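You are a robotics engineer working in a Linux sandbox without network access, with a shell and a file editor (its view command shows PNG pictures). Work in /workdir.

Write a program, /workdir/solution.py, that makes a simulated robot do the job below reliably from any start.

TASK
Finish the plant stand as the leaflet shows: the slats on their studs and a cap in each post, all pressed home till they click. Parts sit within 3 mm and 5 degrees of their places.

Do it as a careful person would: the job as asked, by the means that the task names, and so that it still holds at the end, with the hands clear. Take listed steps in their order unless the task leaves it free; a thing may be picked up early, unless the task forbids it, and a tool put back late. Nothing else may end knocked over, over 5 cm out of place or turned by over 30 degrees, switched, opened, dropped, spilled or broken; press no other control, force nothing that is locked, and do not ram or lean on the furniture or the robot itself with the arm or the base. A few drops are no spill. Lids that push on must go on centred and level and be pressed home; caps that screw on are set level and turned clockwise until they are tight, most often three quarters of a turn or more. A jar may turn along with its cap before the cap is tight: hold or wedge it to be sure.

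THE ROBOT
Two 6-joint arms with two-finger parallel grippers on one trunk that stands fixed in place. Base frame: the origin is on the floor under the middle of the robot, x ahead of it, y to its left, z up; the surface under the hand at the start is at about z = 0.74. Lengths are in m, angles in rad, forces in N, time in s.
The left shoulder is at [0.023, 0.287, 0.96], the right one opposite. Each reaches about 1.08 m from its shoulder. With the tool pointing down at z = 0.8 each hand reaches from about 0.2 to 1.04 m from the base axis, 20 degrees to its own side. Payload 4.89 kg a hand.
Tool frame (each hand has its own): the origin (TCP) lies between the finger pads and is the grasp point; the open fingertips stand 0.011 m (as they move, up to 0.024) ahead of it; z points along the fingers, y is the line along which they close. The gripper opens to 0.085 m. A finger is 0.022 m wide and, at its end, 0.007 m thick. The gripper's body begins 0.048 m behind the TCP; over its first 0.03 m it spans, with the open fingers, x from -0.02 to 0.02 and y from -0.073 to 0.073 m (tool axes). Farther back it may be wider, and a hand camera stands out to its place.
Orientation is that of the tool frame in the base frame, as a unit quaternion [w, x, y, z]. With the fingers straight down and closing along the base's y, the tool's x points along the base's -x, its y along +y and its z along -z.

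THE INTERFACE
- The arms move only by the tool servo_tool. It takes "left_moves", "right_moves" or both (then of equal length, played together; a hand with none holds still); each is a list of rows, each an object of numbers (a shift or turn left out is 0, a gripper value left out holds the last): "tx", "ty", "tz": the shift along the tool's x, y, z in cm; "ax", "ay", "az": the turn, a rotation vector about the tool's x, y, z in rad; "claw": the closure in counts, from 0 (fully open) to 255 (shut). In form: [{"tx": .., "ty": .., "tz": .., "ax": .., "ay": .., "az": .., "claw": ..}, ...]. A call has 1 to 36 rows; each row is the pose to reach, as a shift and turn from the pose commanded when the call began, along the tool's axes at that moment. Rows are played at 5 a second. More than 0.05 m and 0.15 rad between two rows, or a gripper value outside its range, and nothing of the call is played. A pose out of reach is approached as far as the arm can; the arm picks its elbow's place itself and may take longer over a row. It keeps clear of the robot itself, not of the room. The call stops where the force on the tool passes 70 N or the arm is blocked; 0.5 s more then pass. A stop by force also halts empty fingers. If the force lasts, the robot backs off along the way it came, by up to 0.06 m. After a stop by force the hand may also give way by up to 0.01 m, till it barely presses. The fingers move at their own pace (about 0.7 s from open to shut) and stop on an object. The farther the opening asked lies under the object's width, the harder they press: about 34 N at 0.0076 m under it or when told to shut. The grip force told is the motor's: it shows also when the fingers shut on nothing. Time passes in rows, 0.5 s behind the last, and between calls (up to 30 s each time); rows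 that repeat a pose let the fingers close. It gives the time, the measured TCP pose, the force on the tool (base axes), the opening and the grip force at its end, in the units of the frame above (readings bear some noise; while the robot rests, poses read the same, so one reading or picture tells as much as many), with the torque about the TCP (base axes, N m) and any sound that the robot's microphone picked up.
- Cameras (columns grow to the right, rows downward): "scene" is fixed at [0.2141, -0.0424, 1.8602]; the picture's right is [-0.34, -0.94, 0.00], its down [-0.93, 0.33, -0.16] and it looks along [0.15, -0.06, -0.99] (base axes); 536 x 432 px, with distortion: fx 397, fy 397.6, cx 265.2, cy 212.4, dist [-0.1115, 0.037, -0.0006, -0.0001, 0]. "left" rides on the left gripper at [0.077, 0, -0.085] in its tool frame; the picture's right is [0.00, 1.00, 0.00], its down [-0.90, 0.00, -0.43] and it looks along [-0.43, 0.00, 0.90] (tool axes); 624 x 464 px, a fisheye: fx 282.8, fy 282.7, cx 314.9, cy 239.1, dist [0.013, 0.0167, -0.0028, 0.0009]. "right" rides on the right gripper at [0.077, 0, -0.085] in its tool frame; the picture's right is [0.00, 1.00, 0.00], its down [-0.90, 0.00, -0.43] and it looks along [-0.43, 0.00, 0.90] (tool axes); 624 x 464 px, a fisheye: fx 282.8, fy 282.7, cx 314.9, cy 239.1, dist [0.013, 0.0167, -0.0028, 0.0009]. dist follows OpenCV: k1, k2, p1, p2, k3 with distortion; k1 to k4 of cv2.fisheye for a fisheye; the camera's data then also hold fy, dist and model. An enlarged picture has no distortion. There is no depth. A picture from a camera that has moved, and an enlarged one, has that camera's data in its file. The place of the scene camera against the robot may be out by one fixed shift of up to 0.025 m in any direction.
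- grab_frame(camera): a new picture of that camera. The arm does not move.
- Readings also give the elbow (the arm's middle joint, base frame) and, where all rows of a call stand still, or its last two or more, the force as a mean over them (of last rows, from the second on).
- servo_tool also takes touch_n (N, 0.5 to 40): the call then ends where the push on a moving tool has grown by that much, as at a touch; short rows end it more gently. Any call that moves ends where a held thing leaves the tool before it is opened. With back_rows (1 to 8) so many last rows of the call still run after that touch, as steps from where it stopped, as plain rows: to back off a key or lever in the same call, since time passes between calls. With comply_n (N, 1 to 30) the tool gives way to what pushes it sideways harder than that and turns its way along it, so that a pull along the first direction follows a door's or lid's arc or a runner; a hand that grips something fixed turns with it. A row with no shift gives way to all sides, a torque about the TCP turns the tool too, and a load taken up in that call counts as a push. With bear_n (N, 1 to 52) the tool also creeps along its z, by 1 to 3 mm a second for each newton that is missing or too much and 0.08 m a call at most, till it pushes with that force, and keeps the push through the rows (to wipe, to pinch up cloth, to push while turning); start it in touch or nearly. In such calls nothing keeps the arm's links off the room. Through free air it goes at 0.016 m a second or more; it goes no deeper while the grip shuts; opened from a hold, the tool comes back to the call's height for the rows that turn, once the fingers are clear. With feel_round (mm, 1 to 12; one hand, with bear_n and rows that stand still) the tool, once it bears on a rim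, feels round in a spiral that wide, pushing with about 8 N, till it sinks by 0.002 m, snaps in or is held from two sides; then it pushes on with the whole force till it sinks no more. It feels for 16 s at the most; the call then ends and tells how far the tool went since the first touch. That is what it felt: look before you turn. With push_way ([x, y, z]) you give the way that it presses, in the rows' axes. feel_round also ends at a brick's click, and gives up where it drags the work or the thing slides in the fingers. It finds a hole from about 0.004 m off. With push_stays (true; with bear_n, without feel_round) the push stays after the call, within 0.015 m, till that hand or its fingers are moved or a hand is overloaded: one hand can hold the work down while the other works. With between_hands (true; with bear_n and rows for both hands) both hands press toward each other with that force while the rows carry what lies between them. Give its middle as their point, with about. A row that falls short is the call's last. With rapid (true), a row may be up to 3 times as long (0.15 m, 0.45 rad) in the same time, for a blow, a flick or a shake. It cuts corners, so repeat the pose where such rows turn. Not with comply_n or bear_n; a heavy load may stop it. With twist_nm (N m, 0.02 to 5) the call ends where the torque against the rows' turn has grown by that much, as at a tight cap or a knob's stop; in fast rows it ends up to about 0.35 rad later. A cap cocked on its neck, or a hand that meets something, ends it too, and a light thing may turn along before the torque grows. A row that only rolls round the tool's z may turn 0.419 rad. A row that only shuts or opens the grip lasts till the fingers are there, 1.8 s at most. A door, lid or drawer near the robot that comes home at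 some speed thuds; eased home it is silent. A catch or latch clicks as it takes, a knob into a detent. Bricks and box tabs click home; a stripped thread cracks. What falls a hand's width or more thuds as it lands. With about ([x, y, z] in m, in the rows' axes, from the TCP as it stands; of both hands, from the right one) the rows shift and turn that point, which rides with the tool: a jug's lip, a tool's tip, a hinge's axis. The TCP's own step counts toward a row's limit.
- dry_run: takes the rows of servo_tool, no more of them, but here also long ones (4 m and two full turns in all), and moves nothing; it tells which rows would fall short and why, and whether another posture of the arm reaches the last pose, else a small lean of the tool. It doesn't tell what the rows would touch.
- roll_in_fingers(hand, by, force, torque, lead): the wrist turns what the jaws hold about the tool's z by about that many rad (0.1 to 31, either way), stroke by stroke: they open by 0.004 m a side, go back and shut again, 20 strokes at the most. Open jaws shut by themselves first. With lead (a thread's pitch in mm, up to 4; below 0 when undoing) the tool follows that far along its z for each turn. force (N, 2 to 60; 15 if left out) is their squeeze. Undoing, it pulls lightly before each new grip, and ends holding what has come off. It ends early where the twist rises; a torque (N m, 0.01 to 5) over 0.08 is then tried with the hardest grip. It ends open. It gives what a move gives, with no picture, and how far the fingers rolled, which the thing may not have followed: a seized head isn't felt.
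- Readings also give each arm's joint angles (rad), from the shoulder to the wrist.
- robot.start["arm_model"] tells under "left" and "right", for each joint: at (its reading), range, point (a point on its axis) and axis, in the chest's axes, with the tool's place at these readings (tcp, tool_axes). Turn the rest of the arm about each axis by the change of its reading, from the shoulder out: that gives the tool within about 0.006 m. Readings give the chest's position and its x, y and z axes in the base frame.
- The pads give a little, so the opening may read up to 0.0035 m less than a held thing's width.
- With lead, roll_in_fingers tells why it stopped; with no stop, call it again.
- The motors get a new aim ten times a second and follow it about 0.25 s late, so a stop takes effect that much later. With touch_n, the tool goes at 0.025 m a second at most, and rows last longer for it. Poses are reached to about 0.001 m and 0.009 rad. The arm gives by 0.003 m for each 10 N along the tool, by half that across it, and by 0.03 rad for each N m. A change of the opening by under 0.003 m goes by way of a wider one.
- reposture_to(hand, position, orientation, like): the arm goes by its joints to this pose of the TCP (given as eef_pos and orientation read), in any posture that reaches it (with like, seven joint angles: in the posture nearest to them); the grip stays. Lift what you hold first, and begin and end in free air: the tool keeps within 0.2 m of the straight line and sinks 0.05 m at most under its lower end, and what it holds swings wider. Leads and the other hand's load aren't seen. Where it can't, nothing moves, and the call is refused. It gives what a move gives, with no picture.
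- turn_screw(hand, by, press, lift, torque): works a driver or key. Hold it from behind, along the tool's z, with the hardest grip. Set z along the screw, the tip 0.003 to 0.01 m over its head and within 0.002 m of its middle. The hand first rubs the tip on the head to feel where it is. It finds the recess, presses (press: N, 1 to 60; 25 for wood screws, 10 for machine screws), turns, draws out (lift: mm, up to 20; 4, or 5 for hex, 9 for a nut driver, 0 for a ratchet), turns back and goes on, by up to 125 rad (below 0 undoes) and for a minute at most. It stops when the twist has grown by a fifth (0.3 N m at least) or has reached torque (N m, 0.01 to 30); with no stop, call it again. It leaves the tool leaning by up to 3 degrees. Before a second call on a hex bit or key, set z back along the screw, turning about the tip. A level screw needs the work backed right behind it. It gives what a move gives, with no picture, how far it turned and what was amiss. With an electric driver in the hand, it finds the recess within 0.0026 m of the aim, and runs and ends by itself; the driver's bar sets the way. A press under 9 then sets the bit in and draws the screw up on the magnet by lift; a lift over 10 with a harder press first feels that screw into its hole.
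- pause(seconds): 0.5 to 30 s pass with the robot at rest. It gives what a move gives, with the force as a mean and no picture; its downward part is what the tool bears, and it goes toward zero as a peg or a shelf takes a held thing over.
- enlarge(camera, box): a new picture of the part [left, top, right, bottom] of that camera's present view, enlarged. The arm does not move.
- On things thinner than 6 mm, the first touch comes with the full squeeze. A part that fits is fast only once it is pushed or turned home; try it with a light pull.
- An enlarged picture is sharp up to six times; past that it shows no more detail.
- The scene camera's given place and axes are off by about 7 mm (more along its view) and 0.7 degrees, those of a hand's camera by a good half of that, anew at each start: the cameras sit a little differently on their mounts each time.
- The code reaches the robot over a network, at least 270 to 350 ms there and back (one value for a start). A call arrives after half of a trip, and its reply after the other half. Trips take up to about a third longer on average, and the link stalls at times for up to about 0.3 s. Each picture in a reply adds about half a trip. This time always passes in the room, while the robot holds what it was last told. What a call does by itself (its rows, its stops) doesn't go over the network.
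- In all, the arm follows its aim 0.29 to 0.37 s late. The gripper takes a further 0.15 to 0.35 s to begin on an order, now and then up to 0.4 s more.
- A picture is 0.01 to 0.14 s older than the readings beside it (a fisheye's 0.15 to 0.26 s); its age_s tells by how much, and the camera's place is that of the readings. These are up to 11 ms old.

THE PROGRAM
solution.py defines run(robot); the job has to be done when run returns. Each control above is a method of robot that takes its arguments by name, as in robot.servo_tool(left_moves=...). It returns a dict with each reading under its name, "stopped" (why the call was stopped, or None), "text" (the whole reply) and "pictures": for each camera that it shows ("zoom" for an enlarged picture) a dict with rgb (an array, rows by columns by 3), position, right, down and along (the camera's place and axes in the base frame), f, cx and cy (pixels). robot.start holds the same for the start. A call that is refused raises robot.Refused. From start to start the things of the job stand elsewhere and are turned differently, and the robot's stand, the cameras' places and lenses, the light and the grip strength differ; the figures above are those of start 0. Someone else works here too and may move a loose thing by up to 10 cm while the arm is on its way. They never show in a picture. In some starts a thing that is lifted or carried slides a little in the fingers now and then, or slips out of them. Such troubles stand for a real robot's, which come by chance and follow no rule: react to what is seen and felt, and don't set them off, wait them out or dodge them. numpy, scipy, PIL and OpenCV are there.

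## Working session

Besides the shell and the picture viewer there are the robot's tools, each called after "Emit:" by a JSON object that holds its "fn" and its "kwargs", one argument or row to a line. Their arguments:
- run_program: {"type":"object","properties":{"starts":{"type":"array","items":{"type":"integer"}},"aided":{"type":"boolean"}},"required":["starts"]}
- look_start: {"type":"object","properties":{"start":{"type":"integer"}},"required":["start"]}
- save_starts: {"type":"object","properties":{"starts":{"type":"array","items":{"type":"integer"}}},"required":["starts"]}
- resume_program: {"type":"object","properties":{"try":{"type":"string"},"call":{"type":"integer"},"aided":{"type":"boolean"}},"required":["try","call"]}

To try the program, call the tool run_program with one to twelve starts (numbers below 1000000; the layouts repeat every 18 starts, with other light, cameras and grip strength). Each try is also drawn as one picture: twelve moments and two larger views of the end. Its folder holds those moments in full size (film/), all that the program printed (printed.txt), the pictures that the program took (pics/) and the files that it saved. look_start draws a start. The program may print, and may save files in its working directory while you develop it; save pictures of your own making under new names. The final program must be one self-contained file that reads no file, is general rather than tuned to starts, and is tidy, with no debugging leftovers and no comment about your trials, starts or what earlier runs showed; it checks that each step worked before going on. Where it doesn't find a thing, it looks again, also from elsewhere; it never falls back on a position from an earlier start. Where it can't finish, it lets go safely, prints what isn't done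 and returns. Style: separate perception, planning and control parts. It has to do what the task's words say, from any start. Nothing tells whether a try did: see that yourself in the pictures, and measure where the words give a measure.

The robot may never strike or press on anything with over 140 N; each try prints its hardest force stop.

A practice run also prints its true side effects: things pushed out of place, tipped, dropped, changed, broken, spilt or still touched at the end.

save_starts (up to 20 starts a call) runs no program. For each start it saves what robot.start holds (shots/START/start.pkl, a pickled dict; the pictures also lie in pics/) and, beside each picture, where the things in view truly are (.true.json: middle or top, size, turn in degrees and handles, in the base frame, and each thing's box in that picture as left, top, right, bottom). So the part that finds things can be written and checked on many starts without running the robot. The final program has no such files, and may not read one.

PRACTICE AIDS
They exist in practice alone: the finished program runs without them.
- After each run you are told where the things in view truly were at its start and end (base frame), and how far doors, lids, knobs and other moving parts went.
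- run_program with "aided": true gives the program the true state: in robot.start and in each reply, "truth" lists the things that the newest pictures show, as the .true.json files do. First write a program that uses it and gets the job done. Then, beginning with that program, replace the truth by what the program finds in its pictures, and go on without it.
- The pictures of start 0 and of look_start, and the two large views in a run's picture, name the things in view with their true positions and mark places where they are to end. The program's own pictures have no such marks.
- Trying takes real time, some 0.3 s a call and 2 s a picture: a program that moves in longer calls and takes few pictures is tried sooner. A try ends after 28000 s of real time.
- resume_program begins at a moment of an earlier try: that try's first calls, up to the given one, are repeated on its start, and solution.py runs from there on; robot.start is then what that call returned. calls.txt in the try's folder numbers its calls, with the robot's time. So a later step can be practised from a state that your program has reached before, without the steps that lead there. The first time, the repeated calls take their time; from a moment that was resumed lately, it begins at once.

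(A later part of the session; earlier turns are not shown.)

```bash
cd /workdir; cat src/p5.py; cat dev/lib.py; cat dev/pp.py; cat dev/b7.py
```

```text
# =====================================================================================================
# The job
# =====================================================================================================

ATTEMPTS = 12
PUSH_IN = 16.0
PRESSES = (20.0, 30.0, 40.0)
SEARCH_STEPS = [(0, 0), (0, 0), (1.5, 0), (-1.5, 0), (0, 1.5), (0, -1.5), (3, 0), (-3, 0)]


def ring(centre, radius):
    return centre + radius * np.array([X, Y, -X, -Y])


class Job:
    def __init__(self, robot):
        self.link = Link(robot)
        self.hands = {side: Hand(self.link, side) for side in ("left", "right")}
        self.scene, self.active = None, self.hands["left"]
        self.fallen, self.not_found = [], set()

    # ----- Getting about

    def other(self, hand):
        return self.hands["left" if hand.side == "right" else "right"]

    def planner(self, hand, without=None, beside=None):
        """A planner for one hand, with the other one parked or else at the pose `beside`."""
        arm = self.other(hand).arm
        obstacles = self.scene.obstacles(without) + arm.shape(arm.parking if beside is None else beside)
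        return Planner(hand.side, hand.arm, self.scene, obstacles)

    def park(self, hand):
        if distance(hand.pose, hand.arm.parking) > 0.02:
            self.go(hand, hand.arm.parking)

    def go(self, hand, goal, opening=None):
        planner = self.planner(hand, beside=self.other(hand).pose)
        path = planner.route(hand.pose, goal, hand.gear(opening), laden=bool(hand.load))
        if path is None:
            raise Setback(f"there is no free way for the {hand.side} hand")
        self.active = hand
        hand.follow(path, opening)

    def travel(self, hand, goal, opening=None):
        self.park(self.other(hand))
        self.go(hand, goal, opening)

    # ----- Looking

    def look(self, target, reach, radius=None, earlier=(), hand=None, vary_roll=False):
        """Take a picture of the target from a new place, with this hand or the one that suits best."""
        options = []
        for one in [hand] if hand else self.hands.values():
            opening = None if one.load else FULL_OPENING
            places = self.planner(one).viewpoints(target, reach, one.gear(opening), one.pose, earlier, vary_roll)
            options += [(cost + 0.25 * (one is not self.active), one, pose, opening) for cost, pose in places]
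        for _, one, pose, opening in sorted(options, key=lambda option: option[0])[:12]:
            if self.planner(one).route(one.pose, pose, one.gear(opening)):
                self.travel(one, pose, opening)
                return one.picture(None if radius is None else ring(target, radius))
        raise Setback("there is no place to look from")

    def look_around(self, target, reach, count=2, hand=None):
        views = []
        for _ in range(count):
            views.append(self.look(target, reach, earlier=views, hand=hand))
        return views

    def find_stand(self):
        """Find the stand in the first pictures, or else in more pictures from high above the bench."""
        views = [View(self.link.robot.start["pictures"]["scene"])] + [hand.first_view for hand in self.hands.values()]
        for x, y in (0.45, 0.3), (0.65, 0.3), (0.45, 0.45), (None, None):
            stand, score = find_stand(views)
            if score > 0.45:
                self.scene = Scene(stand)
                return
            if x:
                for hand, way in zip(self.hands.values(), (1, -1)):
                    hand.move(shift(x, way * y, 1.15) @ FINGERS_DOWN, step=0.04)
                views = [hand.picture() for hand in self.hands.values()]
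                views.append(View(self.link.call("grab_frame", camera="scene")["pictures"]["scene"]))
        raise Setback("the stand is not to be seen")

    def find_stand_again(self, hand):
        """Find the stand near where it was, with one hand's camera; gives the views."""
        scene = self.scene
        views = self.look_around(transform(scene.stand, 0.1 * Z), 0.36, hand=hand)
        for half, cell, yaws in (0.15, 0.005, np.arange(-45, 46, 3)), (0.015, 0.002, np.arange(-3, 3.1, 0.5)):
            stand, score = search_stand(views, scene.stand, half, cell, np.radians(yaws))
            if score < 0.35:
                raise Setback("the stand is not to be seen")
            scene.stand = stand
        return views

    def calibrate(self, hand):
        """Measure how the hand's camera sits on its mount, by the stand's posts; gives the views."""
        scene = self.scene
        for _ in range(3):
            views = self.find_stand_again(hand)
            near = math.copysign(0.085, transform(inverse(scene.stand), hand.arm.shoulder)[1])
            for y, reach in (near, 0.2), (near, 0.28), (near, 0.2), (-near, 0.24), (0, 0.2):
                views.append(self.look(transform(scene.stand, (0, y, 0.125)), reach, 0.14, views, hand, vary_roll=True))
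            for stray in 0.025, 0.006:
                found = [sight_posts(view, scene.stand, scene.open_posts(), stray=stray) for view in views]
                if sum(map(bool, found)) < 6:
                    break
                scene.stand, hand.mount_error, typical = calibrate(sum(found, []), scene.stand)
                for view in views:
                    view.pose = nudged(view.reported, hand.mount_error)
            else:
                if typical < 0.3:
                    return views
        raise Setback(f"the {hand.side} camera's pictures do not agree")

    def get_bearings(self):
        self.find_stand()
        scene, views = self.scene, []
        for hand in self.hands.values():
            views += self.calibrate(hand)
        scene.board = scene.stand
        for x, y in (-0.08, -0.33), (-0.17, 0), (-0.08, 0.33):
            views += self.look_around(transform(scene.board, (x, y, 0)), 0.32)
        scene.board = find_board(views, scene.stand)
        scene.bench_limits = find_bench_limits(views, scene.board)
        update_parts(scene, views, scene.board[:3, 3], 0.3, 0.6)

    def search_near(self, kind, place, thorough):
        """Look for parts around a place; tells whether one more of this kind is known afterwards."""
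        scene, known = self.scene, len(self.scene.loose_parts(kind))
        target = np.array([*place[:2], scene.board[2, 3] + 0.04])
        views = self.look_around(target, 0.3, count=4 if thorough else 2)
        update_parts(scene, views, target, 0.25, 0.25)
        if thorough and sum(part.agreement > 0 for part in scene.loose_parts(kind)) <= known:
            scene.parts = [part for part in scene.parts
                           if part.agreement > 0 or np.linalg.norm(part.pose[:3, 3] - target) > 0.2]
            find_fallen(scene, kind, views, target)
        return len(scene.loose_parts(kind)) > known

    def search(self, kind):
        """Go over the whole work place for a part, first briefly and then from all sides."""
        places = [(x, y, 0) for x, way in ((-0.12, 1), (0.06, -1)) for y in way * np.array([0.42, 0.14, -0.14, -0.42])]
        for thorough, place in itertools.product((False, True), places):
            with contextlib.suppress(Setback):
                if self.search_near(kind, transform(self.scene.board, place), thorough):
                    return
        self.not_found.add(kind)

    def inspect(self, part):
        """Measure a part and what lies around it from close by; tells whether it was where it was thought."""
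        scene, target, views = self.scene, part.boxes().centres.mean(0), []
        reach, radius = (0.24, 0.15) if part.kind is SLAT else (0.19, 0.11)
        for count in range(1, 5):
            views.append(self.look(target, reach, radius, views))
            if count > 1 and measure_part(scene, part, views).agreement > CONVINCING:
                break
        update_parts(scene, views, target, 0.2, 0.2)
        return part.agreement > PLAUSIBLE and np.linalg.norm(part.pose[:3, 3] - target) < 0.03

    # ----- Handling a part

    def pick(self, hand, plan):
        part, grasp, scene = plan.part, plan.grasp, self.scene
        self.travel(hand, backed(part.pose @ grasp.tool, APPROACH), plan.opening)
        view = hand.picture(None if part.kind is SLAT else ring(part.pose[:3, 3], 0.035))
        fit = fit_part(part.kind, part.pose, [view], [0.003, 0.003, 0.0001, 0.001, 0.001, 0.03],
                       scene.surroundings(part.kind, part), spans=(0.002, 0.0012, 0.0012), axes=np.eye(3))
        if fit.edges >= FEWEST_EDGES:
            if fit.agreement < 0.35 or distance(fit.pose, part.pose) > 0.004:
                raise Setback(f"the {part.kind.name} is no longer where it was")
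            part.pose = fit.pose
        tool = part.pose @ grasp.tool
        hand.settle(backed(tool, APPROACH), 0.001)
        if hand.feel(tool, step=0.004) > 0.0025:
            raise Setback(f"the fingers met something on their way to the {part.kind.name}")
        hand.set_opening(0)
        off = difference(tool, hand.pose)
        hand.load = Load(part, grasp.tool @ shift(off[0], 0, off[2]) @ turn(Y, off[4]), grasp.width)
        if hand.holds():
            scene.parts.remove(part)
            if hand.feel(shift(z=LIFT) @ hand.pose, force=8, step=0.005) < 0.005:
                return
            hand.feel(tool)
            scene.parts.append(part)
        hand.load = None
        hand.set_opening(plan.opening)
        raise Setback(f"the {part.kind.name} was not gripped squarely or does not come free")

    def put_down(self, hand, goal):
        load = hand.load
        self.travel(hand, shift(z=LIFT) @ goal @ load.grip)
        hand.settle(shift(z=LIFT) @ goal @ load.grip, 0.001)
        hand.feel(shift(z=-0.002) @ goal @ load.grip, force=3, step=0.002)
        self.release(hand)

    def release(self, hand):
        load = hand.load
        load.part.pose = hand.pose @ inverse(load.grip)
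        self.scene.parts.append(load.part)
        hand.let_go(3 * RELEASE)
        hand.move(backed(hand.pose, LIFT), step=0.005)

    def aim(self, hand, seat, goal):
        """Hold the part over its seat and measure both in one picture; gives the part's pose at home."""
        scene, load = self.scene, hand.load

        def home():
            return min(seat.kind.alike(scene.stand @ seat.place), key=lambda pose: turn_between(pose, goal))

        for _ in range(4):
            overhead = entry_and_overhead(seat.kind, home(), load.grip, scene.stand)[1]
            self.travel(hand, overhead)
            held = hand.pose @ inverse(load.grip)
            view = hand.picture(None if seat.kind is SLAT else np.vstack([ring(held[:3, 3], 0.022),
                                                                          ring(home()[:3, 3], 0.024)]))
            fit = measure_held(seat.kind, hand.pose @ inverse(load.grip), hand.pose, view)
            if fit.agreement > 0.4:
                load.grip = inverse(fit.pose) @ hand.pose
            in_view = load.boxes().at(hand.pose).grown(0.001)
            if relocate_stand(scene, [view], in_view) < (2 if seat.kind is SLAT else 1):
                if not relocate_stand(scene, self.find_stand_again(hand)):
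                    raise Setback("the stand's posts are not to be seen")
            elif distance(entry_and_overhead(seat.kind, home(), load.grip, scene.stand)[1], overhead) < 0.012:
                return home()
        raise Setback(f"the seat of {seat.name} cannot be made out")

    def insert(self, hand, seat, goal):
        """Lower the held part into its seat, push it in and let go."""
        load = hand.load
        for step in SEARCH_STEPS:
            goal = self.aim(hand, seat, goal)
            if self.planner(hand).way_in(seat.kind, shift(z=0.004) @ goal, load.grip, load.width, True, math.inf) is None:
                raise Setback(f"the {seat.kind.name} cannot be set in as it is held")
            aside = hand.pose[:3, :2] @ step / 1000 * (1, 1, 0)
            entry = entry_and_overhead(seat.kind, shift(*aside) @ goal, load.grip, self.scene.stand)[0]
            hand.move(shift(z=0.006) @ entry, step=0.01)
            hand.settle(shift(z=0.003) @ entry, 0.0004)
            since, tool = len(self.link.sounds), shift(*aside) @ goal @ load.grip
            short = hand.feel(tool, step=0.002)
            if short < 0.007:
                if not self.link.heard("snap", since):
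                    hand.feel(shift(z=-short - 0.006) @ hand.pose, force=PUSH_IN, step=0.0015)
                short = hand.pose[2, 3] - tool[2, 3]
            if short < 0.005 or self.link.heard("snap", since):
                hand.let_go(RELEASE)
                seat.filled = True
                hand.move(shift(z=0.016) @ backed(hand.pose, 0.008), step=0.005)
                seat.clicked = self.link.heard("snap", since) and not self.link.heard("pop", since)
                return
            if seat.kind is CAP and 0.001 < short - CAP.engagement < 0.008:
                load.grip = inverse(goal) @ shift(z=short - CAP.engagement) @ goal @ load.grip
            hand.move(shift(z=max(0.005, seat.kind.engagement + 0.005 - short)) @ hand.pose, step=0.004)
        raise Setback(f"{seat.name} does not go in")

    def press(self, seat):
        """Press a part home with the shut fingertips, harder until it has clicked, and check its height by touch."""
        top = transform(self.scene.stand @ seat.place, seat.kind.top * Z)
        for hand in self.active, self.other(self.active):
            pose = self.planner(hand).pressing(top, hand.pose)
            if pose is not None:
                break
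        else:
            raise Setback(f"{seat.name} cannot be reached to press it")
        self.travel(hand, shift(z=0.02) @ pose, opening=0)
        hand.set_opening(0)
        hand.settle(shift(z=0.02) @ pose, 0.001)
        since = len(self.link.sounds)
        hand.feel(shift(z=0.002) @ pose, step=0.004)
        for force in PRESSES:
            hand.feel(shift(z=pose[2, 3] - hand.pose[2, 3] - 0.008 - force / 2000) @ hand.pose, force, step=0.002)
            height = hand.pose[2, 3] - pose[2, 3]
            seat.clicked |= self.link.heard("snap", since)
            if seat.clicked or height < -0.004:
                break
        hand.move(shift(z=0.02) @ pose, step=0.008)
        if abs(height) > 0.003:
            seat.filled = seat.clicked = False
            self.fallen.append((seat.kind, top))
            raise Setback(f"{seat.name} stands {1000 * height:.0f} mm off its height")

    # ----- After a setback

    def recover(self):
        """Get the hand off whatever it is near, and empty."""
        hand = self.active
        for _ in range(3):
            if hand.load and not hand.holds():
                self.fallen.append((hand.load.part.kind, hand.pose[:3, 3]))
                hand.load = None
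            try:
                if self.planner(hand).gap(hand.pose, hand.gear()) < 0.012:
                    hand.move(shift(z=0.008) @ backed(hand.pose, 0.025), step=0.006)
                if hand.load:
                    self.set_aside(hand)
                return
            except Setback as setback:
                print(setback)
        if hand.load:
            hand.feel(shift(z=min(self.scene.supports()) - hand.pose[2, 3]) @ hand.pose, force=3)
            self.release(hand)

    def set_aside(self, hand):
        load, planner = hand.load, self.planner(hand)
        tilts = [tilt for tilt, _, _ in ways_to_lay(load.part.kind)]
        for tilt in (tilt for tilt in tilts if lean(tilt @ load.grip) < 1.05):
            for goal in itertools.chain(*free_places(self.scene, load.part, tilt, hand.pose)):
                above = planner.way_in(load.part.kind, goal, load.grip, load.width, False)
                if above is not None and planner.route(hand.pose, above, hand.gear()):
                    return self.put_down(hand, goal)
        raise Setback(f"there is no place to lay the {load.part.kind.name} down")

    def find_what_fell(self):
        """Look for each part that has fallen, which is then the first to be taken up."""
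        while self.fallen:
            kind, place = self.fallen.pop()
            known = list(self.scene.parts)
            if not self.search_near(kind, place, thorough=True):
                self.search(kind)
            for part in self.scene.parts:
                part.failures -= part not in known

    # ----- The steps of the leaflet

    def advance(self, seat):
        """Bring one part a move nearer to the seat."""
        scene = self.scene
        self.find_what_fell()
        if not scene.loose_parts(seat.kind) and seat.kind not in self.not_found:
            self.search(seat.kind)
        for part in parts_for(scene, seat)[:1]:
            part.failures += 1
            if not self.inspect(part):
                return
            plan = plan_transfer([self.planner(hand, without=part) for hand in self.hands.values()], part, seat)
            if plan is None:
                raise Setback(f"there is no way to take that {part.kind.name}")
            hand = self.hands[plan.side]
            self.pick(hand, plan)
            if plan.seat:
                self.insert(hand, seat, plan.goal)
                self.press(seat)
            else:
                self.put_down(hand, plan.goal)
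                part.failures = -1

    def fill(self, seat):
        for _ in range(ATTEMPTS):
            if seat.clicked:
                return
            try:
                if seat.filled:
                    return self.press(seat)
                self.advance(seat)
            except Setback as setback:
                print(f"{seat.name}: {setback}")
                self.recover()

    def finish(self):
        self.get_bearings()
        for seat in self.scene.seats:
            self.fill(seat)

    def withdraw(self):
        for hand in self.active, self.other(self.active):
            try:
                self.park(hand)
            except Setback as setback:
                print(setback)

    def report(self):
        seats = self.scene.seats if self.scene else leaflet_seats()
        missing = [seat.name for seat in seats if not seat.filled]
        silent = [seat.name for seat in seats if seat.filled and not seat.clicked]
        if missing:
            print("Not mounted:", ", ".join(missing))
        if silent:
            print("Mounted and pressed, but not heard to click:", ", ".join(silent))
        if not missing and not silent:
            print("All slats and caps have clicked home.")


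def run(robot):
    job = Job(robot)
    try:
        job.finish()
    except Setback as setback:
        print(f"The job stops: {setback}")
    if job.scene:
        job.withdraw()
    job.report()
import sys,glob,pickle,json,time,os
src=''.join(open(f).read() for f in sorted(glob.glob('/workdir/src/p?.py')))
open('/workdir/dev/_all.py','w').write(src)
sys.path.insert(0,'/workdir/dev')
from _all import *
np.set_printoptions(precision=4,suppress=True,linewidth=170)
def truth(s):
    th={}
    for k in (s%18,s%18+18):
      for c in ['scene','left','right']:
        for t in json.load(open(f'/workdir/shots/{k}/pics/000_{c}.true.json'))['things']: th[(t['name'],tuple(t['centre']))]=t
    return list(th.values())
def true_stand(s):
    fr=[t for t in truth(s) if t['name']=='stand frame'][0]
    return shift(*fr['centre'][:2],.75)@turn(Z,np.radians(fr['yaw']+90))
def q2R(q): return Rotation.from_quat([*q[1:],q[0]]).as_matrix()
def draw_boxes(im,view,boxes,col=(0,0,255),k=1):
    for c in boxes.corners():
        for i in range(8):
            for b in (1,2,4):
                if not i&b:
                    u=view.project(c[i]+np.linspace(0,1,8)[:,None]*(c[i|b]-c[i]))
                    if (u>-999).all(): cv2.polylines(im,[np.round(((u+.5)*k-.5)*8).astype(np.int32)],False,col,1,cv2.LINE_AA,3)
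def true_part(t):
    if 'slat' in t['name']:
        return Part(SLAT,shift(*t['centre'])@turn(Z,np.radians(t['yaw']+90)))
    return Part(CAP,shift(*t['centre'])@turn(Z,np.radians(t['yaw']))@turn(Y,np.radians(t['tilt']))@shift(z=.0065))
from PIL import Image
def load_pic(f):
    p=json.load(open(f[:-4]+'.json')); p['rgb']=np.array(Image.open(f).convert('RGB')); return p
def run_pics(run):
    return sorted(glob.glob(f'/workdir/runs/{run}/pics/*.png'),key=lambda f:int(os.path.basename(f).split('_')[0]))
def mkview(f,mount=np.zeros(6),cast=(0,0),opening=.085):
    p=load_pic(f); tool=View(p).reported@inverse(CAMERA_MOUNT)
    return View(p,mount,cast,blind_spots(opening).at(tool))
def show_maps(v,names):
    return np.hstack([v.rgb]+[np.dstack([(v.map(n)*255).astype(np.uint8)]*3) for n in names])
def load_rec(run):
    """start, list of (name,args,reply) with pictures filled in"""
    start,R,L=pickle.load(open(f'/workdir/runs/{run}/rec.pkl','rb')); F=run_pics(run)
    for c,p in start['pictures'].items(): p['file']=[f for f in F[:3] if c in os.path.basename(f)][0]
    it=iter(F[3:])
    for n,a,r in R:
        if isinstance(r,dict) and r.get('pictures'):
            for p in r['pictures'].values(): p['file']=next(it)
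    return start,R
def fill(p): return {**p,'rgb':np.array(Image.open(p['file']).convert('RGB'))}
class Data:
    def __init__(self,s,no='011'):
        self.s=s; run=f'{no}_start{s}'; self.start,self.R=load_rec(run)
        self.key,self.marks,self.stand,self.board,self.cal=pickle.load(open(f'/workdir/runs/{run}/cal.pkl','rb'))
        self.parts=[true_part(t) for t in truth(s) if 'slat' in t['name'] or 'cap' in t['name']]
    def views(self,a,b):
        V=[]
        for n,args,r in self.R[a:b]:
            if n in('grab_frame','enlarge') and args['camera']!='scene':
                p=fill(list(r['pictures'].values())[0]); m,c=self.cal[args['camera']]
                v=View(p,m,c,blind_spots(.085).at(View(p).reported@inverse(CAMERA_MOUNT))); v.side=args['camera']; v.truth=r.get('truth'); V.append(v)
        return V
    def scene(self,survey=None):
        sc=Scene(self.stand); sc.board=self.board
        sc.bench_limits=np.array([[-.207,1],[-.473,1]]); return sc
    def looks(self):
        for (_,a,_),(k,b,i) in zip(self.marks,self.marks[1:]): yield self.parts[i],self.views(a,b)
STARTS=[2,5,9,11,17,21,24,26,33]
def crop(v,pt,half,k,f=None):
    u=v.project(pt); h=int(half/np.linalg.norm(v.origin-pt)*v.focal[0]); x0,y0=int(u[0])-h,int(u[1])-h
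    s=k/(2*h); M=np.array([[s,0,-x0*s],[0,s,-y0*s]])
    im=cv2.warpAffine(v.rgb if f is None else f,M,(k,k),flags=cv2.INTER_CUBIC)
    return im,(lambda P:v.project(P)@M[:,:2].T+M[:,2])

def perr(kind,pose,parts):
    """error against the nearest true part: centre (mm), yaw or axis (deg)"""
    off=(0,0,-.0065 if kind is CAP else 0); P=[p for p in parts if p.kind is kind]
    t=min(P,key=lambda p:np.linalg.norm(transform(p.pose,off)-transform(pose,off)))
    d=(transform(pose,off)-transform(t.pose,off))*1000
    tilt=np.degrees(angle_between(pose[:3,2],Z)-angle_between(t.pose[:3,2],Z))
    yaw=min(np.degrees(turn_between(pose,a)) for a in kind.alike(t.pose)) if t.pose[2,2]>.99 else 0
    return t,d,tilt,yaw
from lib import *
# list the pictures of a run with call numbers and tool poses
run=sys.argv[1]; a,b=int(sys.argv[2]),int(sys.argv[3])
calls=[l.split() for l in open(f'/workdir/runs/{run}/calls.txt')]
pc=[int(c[0]) for c in calls if c[3] in('grab_frame','enlarge')]
out=[]
for n,f in zip(pc,run_pics(run)[3:]):
    if a<=n<=b:
        t=View(load_pic(f)).reported@inverse(CAMERA_MOUNT); out.append(f)
        print(n,os.path.basename(f),t[:3,3].round(3),'z',t[:3,2].round(2),'y',t[:3,1].round(2))
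if len(sys.argv)>4:
    k=int(sys.argv[4]); w=1860//k; ims=[Image.open(f) for f in out]; ims=[i.resize((w,w*i.height//i.width)) for i in ims]
    W=Image.new('RGB',(w*k,max(i.height for i in ims)*((len(ims)+k-1)//k)))
    for j,i in enumerate(ims): W.paste(i,((j%k)*w,(j//k)*max(i.height for i in ims)))
    W.save('/tmp/a.png')
from lib import *
import _all
# close-up benchmark
A={SLAT:[],CAP:[]}
for s in [int(a) for a in sys.argv[1:]] or STARTS:
    D=Data(s); sc=D.scene(); line=[]
    for part,V in D.looks():
        sc.parts=[p for p in D.parts if p is not part]; ar=sc.surroundings(part.kind)
        near=shift(.002,-.002,0)@part.pose
        f=measure_part(sc,Part(part.kind,near),V)
        if f is None: line.append('None'); continue
        _,d,tilt,yaw=perr(part.kind,f.pose,[part]); A[part.kind].append([f.agreement,*d,tilt,yaw])
        line.append('%s%s%.2f'%(part.kind.name[0],'L' if part.pose[2,2]<.9 else '',f.agreement)+('/%.2f'%f.ring_agreement if part.kind is SLAT else '')+(' !%s t%.0f y%.0f n%d'%(d.round(1),tilt,yaw,f.edges) if np.abs(d).max()>1.5 or abs(tilt)>4 or yaw>4 else ''))
    print(s,' | '.join(line))
for k,a in A.items(): a=np.array(a); print(k.name,np.median(a,0).round(2),np.percentile(np.abs(a),90,axis=0).round(2))
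```

```bash
cd /workdir; grep -v measure_part runs/012_start5/log.txt | cut -c1-210 | awk '{print}' | sed -n 1,230p
```

```text
#0 find_stand 0.73 [477.  -8.] 
#20 calibrate n21 mount[ 0.7 -2.1 -4.9  0.5 -4.2  7.3] typ0.14 z750.2 err[-0.1  0.4  0.7] yaw-0/-90 tilt0/0 
#20 calibrate n23 mount[ 0.8 -2.2 -4.9 -0.  -4.4  6.9] typ0.16 z750.3 err[-0.1  0.4  0.8] yaw-0/-90 tilt0/0 
#41 calibrate n24 mount[ 0.5 -1.9  2.2  3.   0.1  7. ] typ0.20 z749.7 err[-0.6 -0.3  0.2] yaw0/-90 tilt0/0 
#41 calibrate n22 mount[ 0.5 -1.9  2.2  2.9 -0.2  6.8] typ0.18 z749.7 err[-0.5 -0.3  0.2] yaw0/-90 tilt0/0 
#57 find_board [-24.   0.   0.] 
#57 admit slat [ 469.8 -438.5  750.6] ag0.85 True err[-1.2  0.5  3.6] yaw-2/89 tilt166/0 
#57 admit slat [490.2 235.1 757.5] ag0.85 True err[0.2 0.1 0.5] yaw-0/-90 tilt1/0 
#57 admit slat [489.7 365.3 756.8] ag0.82 True err[-0.3  0.3 -0.2] yaw-0/-90 tilt1/0 
#57 admit slat [ 489.2 -255.2  756.8] ag0.93 True err[-0.8 -0.2 -0.2] yaw0/-90 tilt2/0 
#57 admit slat [ 480.8 -360.8  755.6] ag0.90 True err[-0.2 -0.8 -1.4] yaw15/-75 tilt1/0 
#57 admit slat [489.5 300.2 757.4] ag0.79 True err[-0.5  0.2  0.4] yaw-0/-90 tilt0/0 
#57 admit cap [ 260.2 -174.4  752.9] ag0.62 True err[ 0.4 -0.1 -0.5] yaw-168/98 tilt77/77 
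#57 admit cap [325.8  56.3 767.2] ag0.96 True err[-0.2  0.3 -0.3] yaw2/-178 tilt0/0 
#57 admit cap [298.7 110.1 767. ] ag0.77 True err[-0.3  0.1 -0.5] yaw105/-76 tilt0/0 
#57 admit cap [ 254.6 -265.1  752.8] ag0.69 True err[-0.3 -0.4 -0.7] yaw-164/-163 tilt77/77 
#57 admit cap [ 286.1 -470.1  744. ] ag0.91 True err[-0.9 -0.1 -0.5] yaw169/74 tilt180/180 
#57 admit cap [353.  230.3 767.1] ag0.81 True err[-0.   0.3 -0.4] yaw62/-118 tilt0/0 
#57 update_parts 6 slats 6 caps (28s)
#62 update_parts 6 slats 6 caps 
#62 plan_transfer === low slat 1 left seat lean0/0 open52 cost0.21 
#66 feel   F5 left0.8 off[0.4 0.4 0.8] f[0.7 0.4 0.6] 
#67 set_opening   0.0 -> 30.1 f[-0.6  0.5 -0.1] 
#68 feel   F8 left-0.8 off[0.5 0.8 0.8] f[ 0.4 -1.2 -1. ] 
#70 measure_held ag0.96/1.00 n93 d[ 0.  -0.2  0.4 -0.2 -4.7  1.8] err[ 0.  -0.5 -0. ] yaw-0/-90 tilt0/0 
#70 relocate n2 moved[ 0.1  0.8 -0.7] err[-0.4  0.5  0.2] yaw-0/-90 tilt0/0
#75 settle   off[-1.   0.6  0.1  3.8 -2.5  1.2] bias[ 0.3  0.3 -0.4] 
#76 feel   F5 left1.0 off[-0.4 -0.1  1. ] f[-0.1  0.1  2.5] 
      #77 223.1 ['heard: snap']
#77 feel   F16 left6.0 off[0.1 0.2 6. ] f[-0.2 -0.2  1.7] 
#78 set_opening   33.7 -> 34.0 f[-0.2  0.1  0.5] 
#82 feel   F5 left0.8 off[0.2 0.  0.8] f[ 0.4 -0.1  0.4] 
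#83 feel   F20 left17.6 off[ 0.6 -0.1 17.6] f[-0.5  0.1  0.7] 
#88 update_parts 5 slats 6 caps 
#88 plan_transfer === low slat 2 left seat lean0/0 open52 cost0.13 
#92 feel   F5 left-0.9 off[ 1.1  0.1 -0.9] f[-0.3  0.   0.2] 
#93 set_opening   0.0 -> 30.1 f[-0.2 -0.1  0.8] 
#94 feel   F8 left-0.9 off[-0.2 -0.1  0.9] f[ 0.2 -0.8  0.2] 
#96 measure_held ag0.95/1.00 n99 d[-0.1 -0.   4.1  0.1 -3.1  0.2] err[-0.6  0.6 -0.3] yaw-0/-90 tilt1/0 
#96 relocate n2 moved[-0.2 -0.1  1. ] err[-0.6  0.4  0.2] yaw0/-90 tilt0/0
#101 settle   off[-0.   0.   0.3  4.1 -3.7 -5.5] bias[ 0.2  0.2 -0.4] 
#102 feel   F5 left1.5 off[-0.1 -0.4  1.5] f[ 1.1 -0.2  0.4] 
      #103 282.3 ['heard: snap']
#103 feel   F16 left6.3 off[-0.2 -0.2  6.3] f[ 1.  -0.9 -0.4] 
#104 set_opening   33.7 -> 34.0 f[ 0.1 -0.4  0. ] 
#108 feel   F5 left0.2 off[-0.1  0.4  0.2] f[ 0.5 -1.1  0.4] 
#109 feel   F20 left17.6 off[ 0.3  0.9 17.6] f[-0.4  0.   1. ] 
#114 update_parts 4 slats 6 caps 
#114 plan_transfer === low slat 3 left seat lean0/0 open52 cost0.17 
#118 feel   F5 left-1.3 off[ 0.2  1.  -1.3] f[-0.4 -0.1  0.1] 
#119 set_opening   0.0 -> 30.1 f[-1.2  0.6  2.4] 
#120 feel   F8 left-0.8 off[ 0.6 -0.2  0.8] f[-0.1  0.4 -0.6] 
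#122 measure_held ag0.96/1.00 n84 d[-0.  -0.3  1.2 -0.   3.7  4.5] err[-0.2 -0.2 -1.1] yaw-1/-90 tilt0/0 
#122 relocate n2 moved[-0.2  0.1  0.5] err[-0.8  0.5  0.2] yaw0/-90 tilt0/0
#127 settle   off[-0.   0.4  0.2 -2.  -2.5  1.3] bias[ 0.3  0.3 -0.1] 
#128 feel   F5 left0.7 off[ 0.8 -0.4  0.7] f[-1.5 -0.5  0.6] 
      #129 341.7 ['heard: snap']
#129 feel   F16 left5.7 off[-0.5  0.   5.7] f[-4.1  2.  15.1] 
#130 set_opening   33.7 -> 34.0 f[ 0.9 -0.3 -0.7] 
#134 feel   F5 left0.1 off[-0.1 -0.6  0.1] f[ 0.5 -0.1  0.1] 
#135 feel   F20 left17.8 off[ 0.   0.1 17.8] f[0.5 0.2 1. ] 
#142 update_parts 3 slats 6 caps 
#142 plan_transfer === high slat 1 right seat lean1/0 open52 cost0.19 
#147 feel   F5 left0.5 off[0.1 1.  0.5] f[-0.1  0.  -0.3] 
#148 set_opening   0.0 -> 30.1 f[-0.3 -0.5 -0.5] 
#149 feel   F8 left-0.1 off[ 0.2 -1.3  0.1] f[ 0.2  0.5 -1.2] 
#151 measure_held ag0.97/0.98 n118 d[-0.1 -0.4  0.1 -0.2 -0.7  0.5] err[-0.7 -0.9 -1.2] yaw-0/-90 tilt0/1 
#151 relocate n4 moved[-0.4 -0.7  0.7] err[-1.2 -0.2  0.2] yaw0/-90 tilt0/0
#156 settle   off[-0.  -0.1  0.3  1.8 -1.1  6. ] bias[-0.3 -0.6 -0.8] 
#157 feel   F5 left1.5 off[-0.1 -0.4  1.5] f[ 0.4 -2.9  0. ] 
      #158 409.1 ['heard: snap']
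#158 feel   F16 left5.3 off[ 0.3 -0.5  5.3] f[ 0.4 -0.8  0.9] 
#159 set_opening   33.7 -> 34.2 f[-0.4  0.1  0.3] 
#164 feel   F5 left-0.4 off[-0.8 -0.5 -0.4] f[-0.3 -0.1 -0.5] 
#165 feel   F20 left17.5 off[ 0.   0.1 17.5] f[0.1 0.  0.7] 
#171 admit cap [ 300.6 -469.7  767.2] ag0.00 True err[13.6  0.3  9.7] yaw0/74 tilt0/180 
#171 update_parts 2 slats 6 caps 
#171 plan_transfer === high slat 2 right seat lean1/0 open52 cost0.81 
#174 feel   F5 left-0.5 off[-0.   0.1 -0.5] f[0.6 0.5 0.4] 
#175 set_opening   0.0 -> 29.9 f[-0.4 -1.   0.7] 
#176 feel   F8 left-0.8 off[-0.1  0.   0.8] f[ 0.5 -1.4 -0.1] 
#178 measure_held ag0.88/0.90 n137 d[-0.2 -0.6  1.3 -0.3 -5.6  0.9] err[-0.1 -1.2 -1.6] yaw0/90 tilt0/1 
#178 relocate n2 moved[ 0.5 -0.3 -0.2] err[-0.7 -0.5  0.2] yaw0/-90 tilt0/0
#183 settle   off[ 0.4  0.7 -0.5 -0.3 -2.7 -3.8] bias[-0.1 -0.6 -1. ] 
#184 feel   F5 left0.2 off[-0.2  0.3  0.2] f[-0.2  0.1  1.3] 
      #185 471.3 ['heard: snap']
#185 feel   F16 left4.7 off[ 0.  -0.3  4.7] f[-3.4 -2.9 11.9] 
#186 set_opening   33.5 -> 33.1 f[ 1.1 -0.3  0.2] 
#192 feel   F5 left0.6 off[0.3 0.5 0.6] f[ 0.3  0.3 -0.3] 
#193 feel   F20 left17.1 off[ 0.2  0.  17.1] f[-0.6  0.6  1.2] 
#198 admit cap [ 298.8 -460.4  767.2] ag0.00 True err[11.8  9.6  9.7] yaw0/74 tilt0/180 
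#198 update_parts 1 slats 6 caps 
#198 plan_transfer === high slat 3 right seat lean0/0 open52 cost0.19 
#203 feel   F5 left-1.2 off[-0.7 -0.2 -1.2] f[-0.4 -0.3 -0.3] 
#204 set_opening   0.0 -> 30.2 f[-0.7  0.6  0.3] 
#205 feel   F8 left0.7 off[ 0.7  0.5 -0.7] f[ 0.1  0.2 -0.1] 
#207 measure_held ag0.94/1.00 n108 d[ 0.5 -0.5  0.5  0.  -9.4  1.8] err[-0.5 -1.3 -1.1] yaw0/-90 tilt1/0 
#207 relocate n3 moved[-0.2  0.2  0.1] err[-0.9 -0.3  0.2] yaw0/-90 tilt0/0
#212 settle   off[-0.5  0.5  0.2  0.  -0.1  5.3] bias[-0.2 -0.5 -0.9] 
#213 feel   F5 left0.6 off[-0.2 -0.1  0.6] f[-0.4 -0.8 -0.3] 
      #214 537.0 ['heard: snap']
#214 feel   F16 left4.7 off[ 0.1 -0.6  4.7] f[-2.5 -4.3  9.9] 
#215 set_opening   33.8 -> 34.1 f[ 0.2  0.2 -0.2] 
#220 feel   F5 left-1.5 off[ 0.5 -0.8 -1.5] f[ 0.4  0.6 -1.1] 
#221 feel   F20 left17.1 off[-0.3  0.  17.1] f[0.2 0.6 1.8] 
#227 update_parts 0 slats 6 caps 
#227 plan_transfer === cap 1 left seat lean0/0 open47 cost0.33 
#235 feel   F5 left-0.1 off[-0.  -1.  -0.1] f[ 0.2  1.2 -0.1] 
#236 set_opening   0.0 -> 25.4 f[-0.4  0.3  0.2] 
#237 feel   F8 left0.9 off[-0.8  0.2 -0.9] f[-0.2  0.1 -0.3] 
#239 measure_held ag0.52/0.00 n32 d[ -0.    0.1  -0.3   0.  -80.7  -0.1] err[ 0.6  0.1 -0.5] yaw90/-90 tilt5/0 
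#239 relocate n1 moved[ 0.7  0.9 -1.6] err[-0.2  0.6  0.2] yaw-0/-90 tilt0/0
#244 settle   off[-0.4  0.2  0.4 -3.9 -5.  -2.4] bias[ 0.3  0.2 -0.1] 
#245 feel   F5 left1.5 off[-0.1 -0.1  1.5] f[ 1.1 -0.3  1.1] 
      #246 613.3 ['heard: snap']
#246 feel   F16 left5.9 off[-0.7  0.1  5.9] f[-1.7  0.6  1.2] 
#247 set_opening   28.5 -> 27.9 f[ 0.6 -0.3  0.4] 
#251 feel   F5 left-1.7 off[-0.4  0.3 -1.7] f[-0.3  0.1 -0.6] 
#252 feel   F20 left17.8 off[ 0.9 -0.2 17.8] f[-0.5 -0.3  0.7] 
#258 update_parts 0 slats 5 caps 
#258 plan_transfer === cap 2 left seat lean0/0 open47 cost0.37 
#263 feel   F5 left0.3 off[-0.4 -0.9  0.3] f[-0.3  0.4  0.1] 
#264 set_opening   0.0 -> 24.9 f[-0.7  0.2 -0.4] 
#265 feel   F8 left0.0 off[ 0.  -0.1  0. ] f[ 0.2 -0.1 -0.2] 
#267 measure_held ag0.50/0.00 n36 d[  1.2   0.1  -0.3   0.1 -91.7   0. ] err[-0.2 -0.2  0.1] yaw-0/-90 tilt6/0 
#267 relocate n1 moved[ 0.  -0.5  1.1] err[-0.2  0.1  0.2] yaw0/-90 tilt0/0
#272 settle   off[-0.2 -0.2 -0.8  2.7  5.1  3.9] bias[ 0.2  0.1 -0.2] 
#273 feel   F5 left2.1 off[0.2 0.2 2.1] f[-0.8  1.2  1.9] 
#274 feel   F16 left7.9 off[0.  0.  7.9] f[-0.2  1.5  2.8] 
#275 set_opening   28.5 -> 28.1 f[-0.4  0.1  0.6] 
#279 feel   F5 left0.6 off[-0.7  0.3  0.6] f[ 0.4  0.5 -0.7] 
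      #280 689.0 ['heard: snap']
#280 feel   F20 left17.8 off[-0.3  0.1 17.8] f[ 0.4 -0.1  0.9] 
#286 update_parts 0 slats 4 caps 
#286 plan_transfer === cap 3 left seat lean0/0 open47 cost0.56 
#291 feel   F5 left-0.0 off[-0.1 -1.5 -0. ] f[-0.7 -0.3 -0.5] 
#292 set_opening   0.0 -> 25.1 f[-1.2  0.4  1. ] 
#293 feel   F8 left-0.5 off[-0.6 -0.1  0.5] f[0.1 0.3 0.2] 
#296 measure_held ag0.37/0.00 n30 d[   0.3   -0.    -0.1    0.1 -110.    -0.2] err[0.1 0.3 0.2] yaw0/-180 tilt6/0 
#296 relocate n1 moved[0.1 0.6 0.6] err[-0.   0.7  0.2] yaw0/-90 tilt0/0
#301 settle   off[-0.2 -0.4  0.3  4.  -2.1  7.5] bias[ 0.3  0.2 -0.3] 
#302 feel   F5 left1.4 off[-0.5  0.4  1.4] f[ 0.3 -1.6  1.2] 
      #303 748.3 ['heard: snap']
#303 feel   F16 left6.0 off[ 0.4 -0.6  6. ] f[-2.1  0.5 14.7] 
#304 set_opening   28.7 -> 28.9 f[-0.2  0.8 -0.3] 
#308 feel   F5 left-0.6 off[-0.1  0.8 -0.6] f[ 1.  -0.4  0.6] 
#309 feel   F20 left17.8 off[ 0.1 -0.7 17.8] f[ 0.7 -0.3  1.4] 
#321 update_parts 0 slats 3 caps 
#321 plan_transfer === cap 4 left stage[315.4 109.7] lean5/5 open47 cost1.02 (12s)
#327 feel   F5 left0.6 off[-0.2 -0.9  0.6] f[ 0.6 -0.5  0.9] 
#328 set_opening   0.0 -> 25.1 f[ 0.  -0.6  0. ] 
#329 feel   F8 left-0.8 off[1.  0.  0.8] f[-0.4 -0.4 -0.1] 
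#333 feel   F3 left3.9 off[ 1.6 -0.1  3.8] f[ 0.2 -0.7 -0.1] 
#334 set_opening   35.9 -> 35.9 f[-0.1  0.  -0.2] 
#340 update_parts 0 slats 3 caps 
#340 plan_transfer === cap 4 left stage[395.4 269.7] lean17/60 open47 cost3.45 
#343 feel   F5 left0.1 off[-0.1  1.2  0.1] f[ 0.1 -0.2  0. ] 
#344 set_opening   0.0 -> 25.0 f[ 0.8 -0.4 -0.2] 
#345 feel   F8 left0.2 off[ 0.7 -0.8 -0.2] f[ 0.6 -0.9 -0.4] 
#350 feel   F3 left1.8 off[0.1 1.7 1.8] f[ 0.6 -0.1 -0.3] 
#351 set_opening   35.8 -> 35.9 f[ 0.  -0.6  1. ] 
#357 update_parts 0 slats 3 caps 
#357 plan_transfer === cap 4 left seat lean0/0 open47 cost0.53 
#361 feel   F5 left0.9 off[-0.4  0.6  0.9] f[ 0.3 -0.9 -0.1] 
#362 set_opening   0.0 -> 25.5 f[ 0.1  0.2 -0.6] 
#363 feel   F8 left0.7 off[ 0.  -0.1 -0.7] f[-0.1 -0.3  0.7] 
#365 measure_held ag0.43/0.00 n32 d[   2.1   -0.1   -1.3   -0.  -161.     0. ] err[-0.1  0.4  0.7] yaw0/180 tilt9/0 
#365 relocate n1 moved[-0.1 -0.5  0.6] err[-0.2  0.1  0.2] yaw0/-90 tilt0/0
#367 measure_held ag0.55/0.00 n36 d[ 0.2  0.  -0.4 -0.1 90.4 -0.1] err[-0.3  1.8  1.8] yaw-0/179 tilt5/9 
#367 relocate n1 moved[-0.   0.2 -1.3] err[-0.2  0.3  0.2] yaw0/-90 tilt0/0
#369 settle   off[-0.2 -0.  -0.2  1.2  1.2  3.5] bias[ 0.1  0.3 -0.4] 
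#370 feel   F5 left12.0 off[-0.   0.7 12. ] f[-0.5  2.3 -1.4] 
#373 measure_held ag0.45/0.00 n35 d[  0.3  -0.1  -0.   -0.2 -96.    0.1] err[0.3 1.  1.6] yaw0/180 tilt5/4 
#373 relocate n1 moved[ 0.2 -0.   0.3] err[-0.   0.3  0.2] yaw0/-90 tilt0/0
#378 settle   off[ 0.3  0.2  0.4 -0.1  3.1 -3.1] bias[ 0.1  0.2 -0.5] 
#379 feel   F5 left6.5 off[ 0.1 -0.2  6.5] f[-0.2  1.8 -1.1] 
#380 feel   F16 left9.5 off[-0.1  1.1  9.5] f[-0.5  1.8  1.2] 
#381 set_opening   29.1 -> 28.6 f[-0.4 -0.5 -0.7] 
#386 feel   F5 left0.1 off[ 0.5 -0.9  0.1] f[-0.8 -0.5  0.7] 
      #387 980.0 ['heard: snap']
#387 feel   F20 left17.6 off[ 0.   0.3 17.6] f[-0.9 -0.6  1.3] 
#394 update_parts 0 slats 2 caps 
#394 plan_transfer === cap 5 right stage[ 355.5 -370.3] lean54/49 open47 cost3.74 (8s)
#399 feel   F5 left-0.5 off[-0.3  0.6 -0.2] f[-0.5 -0.2  0.1] 
#400 set_opening   0.0 -> 24.9 f[0.6 0.6 0.1] 
#401 feel   F8 left0.1 off[ 0.3 -0.5 -0.1] f[ 0.1  0.2 -0.1] 
!! cap 5: there is no free way for the right hand
!! there is no place to lay the cap down
#407 feel   F3 left2.6 off[-0.3 -0.3  2.6] f[ 0.  -0.1  0.9] 
#408 set_opening   35.7 -> 36.0 f[ 0.4  0.2 -0.3] 
#420 update_parts 0 slats 2 caps 
#420 plan_transfer === cap 5 left stage[ 475.5 -290.3] lean7/7 open47 cost1.80 (4s)
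#427 feel   F5 left0.2 off[ 0.5 -0.3  0.1] f[ 0.3 -0.3 -0.2] 
#428 set_opening   0.0 -> 25.2 f[0.  0.6 0.3] 
#429 feel   F8 left-0.3 off[-0.2  0.6  0.3] f[-0.2  0.7  0.3] 
!! cap 5: there is no free way for the left hand
#435 feel   F3 left1.9 off[0.1 0.9 1.9] f[-0.1 -0.9  1.1] 
#436 set_opening   36.0 -> 36.0 f[-0.8 -0.1  0.3] 
#448 update_parts 0 slats 2 caps 
#448 plan_transfer === cap 5 right stage[ 555.5 -290.3] lean7/7 open47 cost0.53 (8s)
#451 feel   F5 left-0.6 off[-1.   0.4 -0.6] f[1.1 0.6 0.3] 
#452 set_opening   0.0 -> 24.7 f[-0.8  0.   0.1] 
#453 feel   F8 left0.2 off[-0.1  0.5 -0.2] f[-0.8  0.8 -0.1] 
#456 feel   F3 left1.9 off[-0.8 -0.2  1.9] f[0.9 0.2 0.9] 
#457 set_opening   35.5 -> 36.0 f[ 0.2 -0.6  0.2] 
#462 update_parts 0 slats 2 caps 
#462 plan_transfer === cap 5 right stage[ 555.5 -290.3] lean35/42 open47 cost1.88 
#465 feel   F5 left-0.4 off[0.9 0.9 0.1] f[0.6 0.6 0. ] 
#466 set_opening   0.0 -> 24.8 f[ 0.  -0.5  0.5] 
#467 feel   F8 left-0.4 off[-1.2  0.3  0.4] f[ 1.  -0.5 -0.1] 
#470 feel   F3 left1.9 off[1.  0.8 1.9] f[-0.1 -0.2  0.1] 
#471 set_opening   35.6 -> 36.1 f[-0.5 -0.4  0.5] 
#477 update_parts 0 slats 2 caps 
#477 plan_transfer === cap 5 right seat lean0/0 open47 cost0.17 
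#481 feel   F5 left-0.6 off[ 0.6 -0.6 -0.6] f[-0.4 -0.5  0.5] 
#482 set_opening   0.0 -> 25.0 f[-0.3 -0.7  0.6] 
#483 feel   F8 left0.5 off[-0.2  0.4 -0.5] f[ 0.1  0.2 -0.1] 
#485 measure_held ag0.45/0.00 n32 d[-1.2  0.2  0.2 -0.   1.7 -0.1] err[-1.  -0.1 -0.7] yaw0/179 tilt0/0 
#485 relocate n1 moved[-0.5 -0.3 -1.7] err[-0.5 -0.   0.2] yaw-0/-90 tilt0/0
#490 settle   off[-0.2  0.1  0.4  2.8 -8.2  2.2] bias[-0.3 -0.4 -0.6] 
#491 feel   F5 left0.9 off[0.  0.1 0.9] f[0.  3.1 3.7] 
      #492 1296.8 ['heard: snap']
#492 feel   F16 left5.8 off[0.  0.3 5.8] f[-5.   2.1 17.8] 
#493 set_opening   28.6 -> 28.7 f[-0.2 -0.2 -0.4] 
#497 feel   F5 left-1.2 off[ 0.3 -0.3 -1.2] f[ 0.   1.8 -0.5] 
#498 feel   F20 left17.5 off[-0.5 -0.7 17.5] f[-0.5  1.3  1.7] 
#504 update_parts 0 slats 1 caps 
#504 plan_transfer === cap 6 right stage[ 395.5 -290.3] lean23/54 open47 cost2.18 
#507 feel   F5 left-0.2 off[-0.2 -0.6 -0. ] f[-0.7  0.5 -0.2] 
#508 set_opening   0.0 -> 24.8 f[-0.1 -0.8  0.6] 
```

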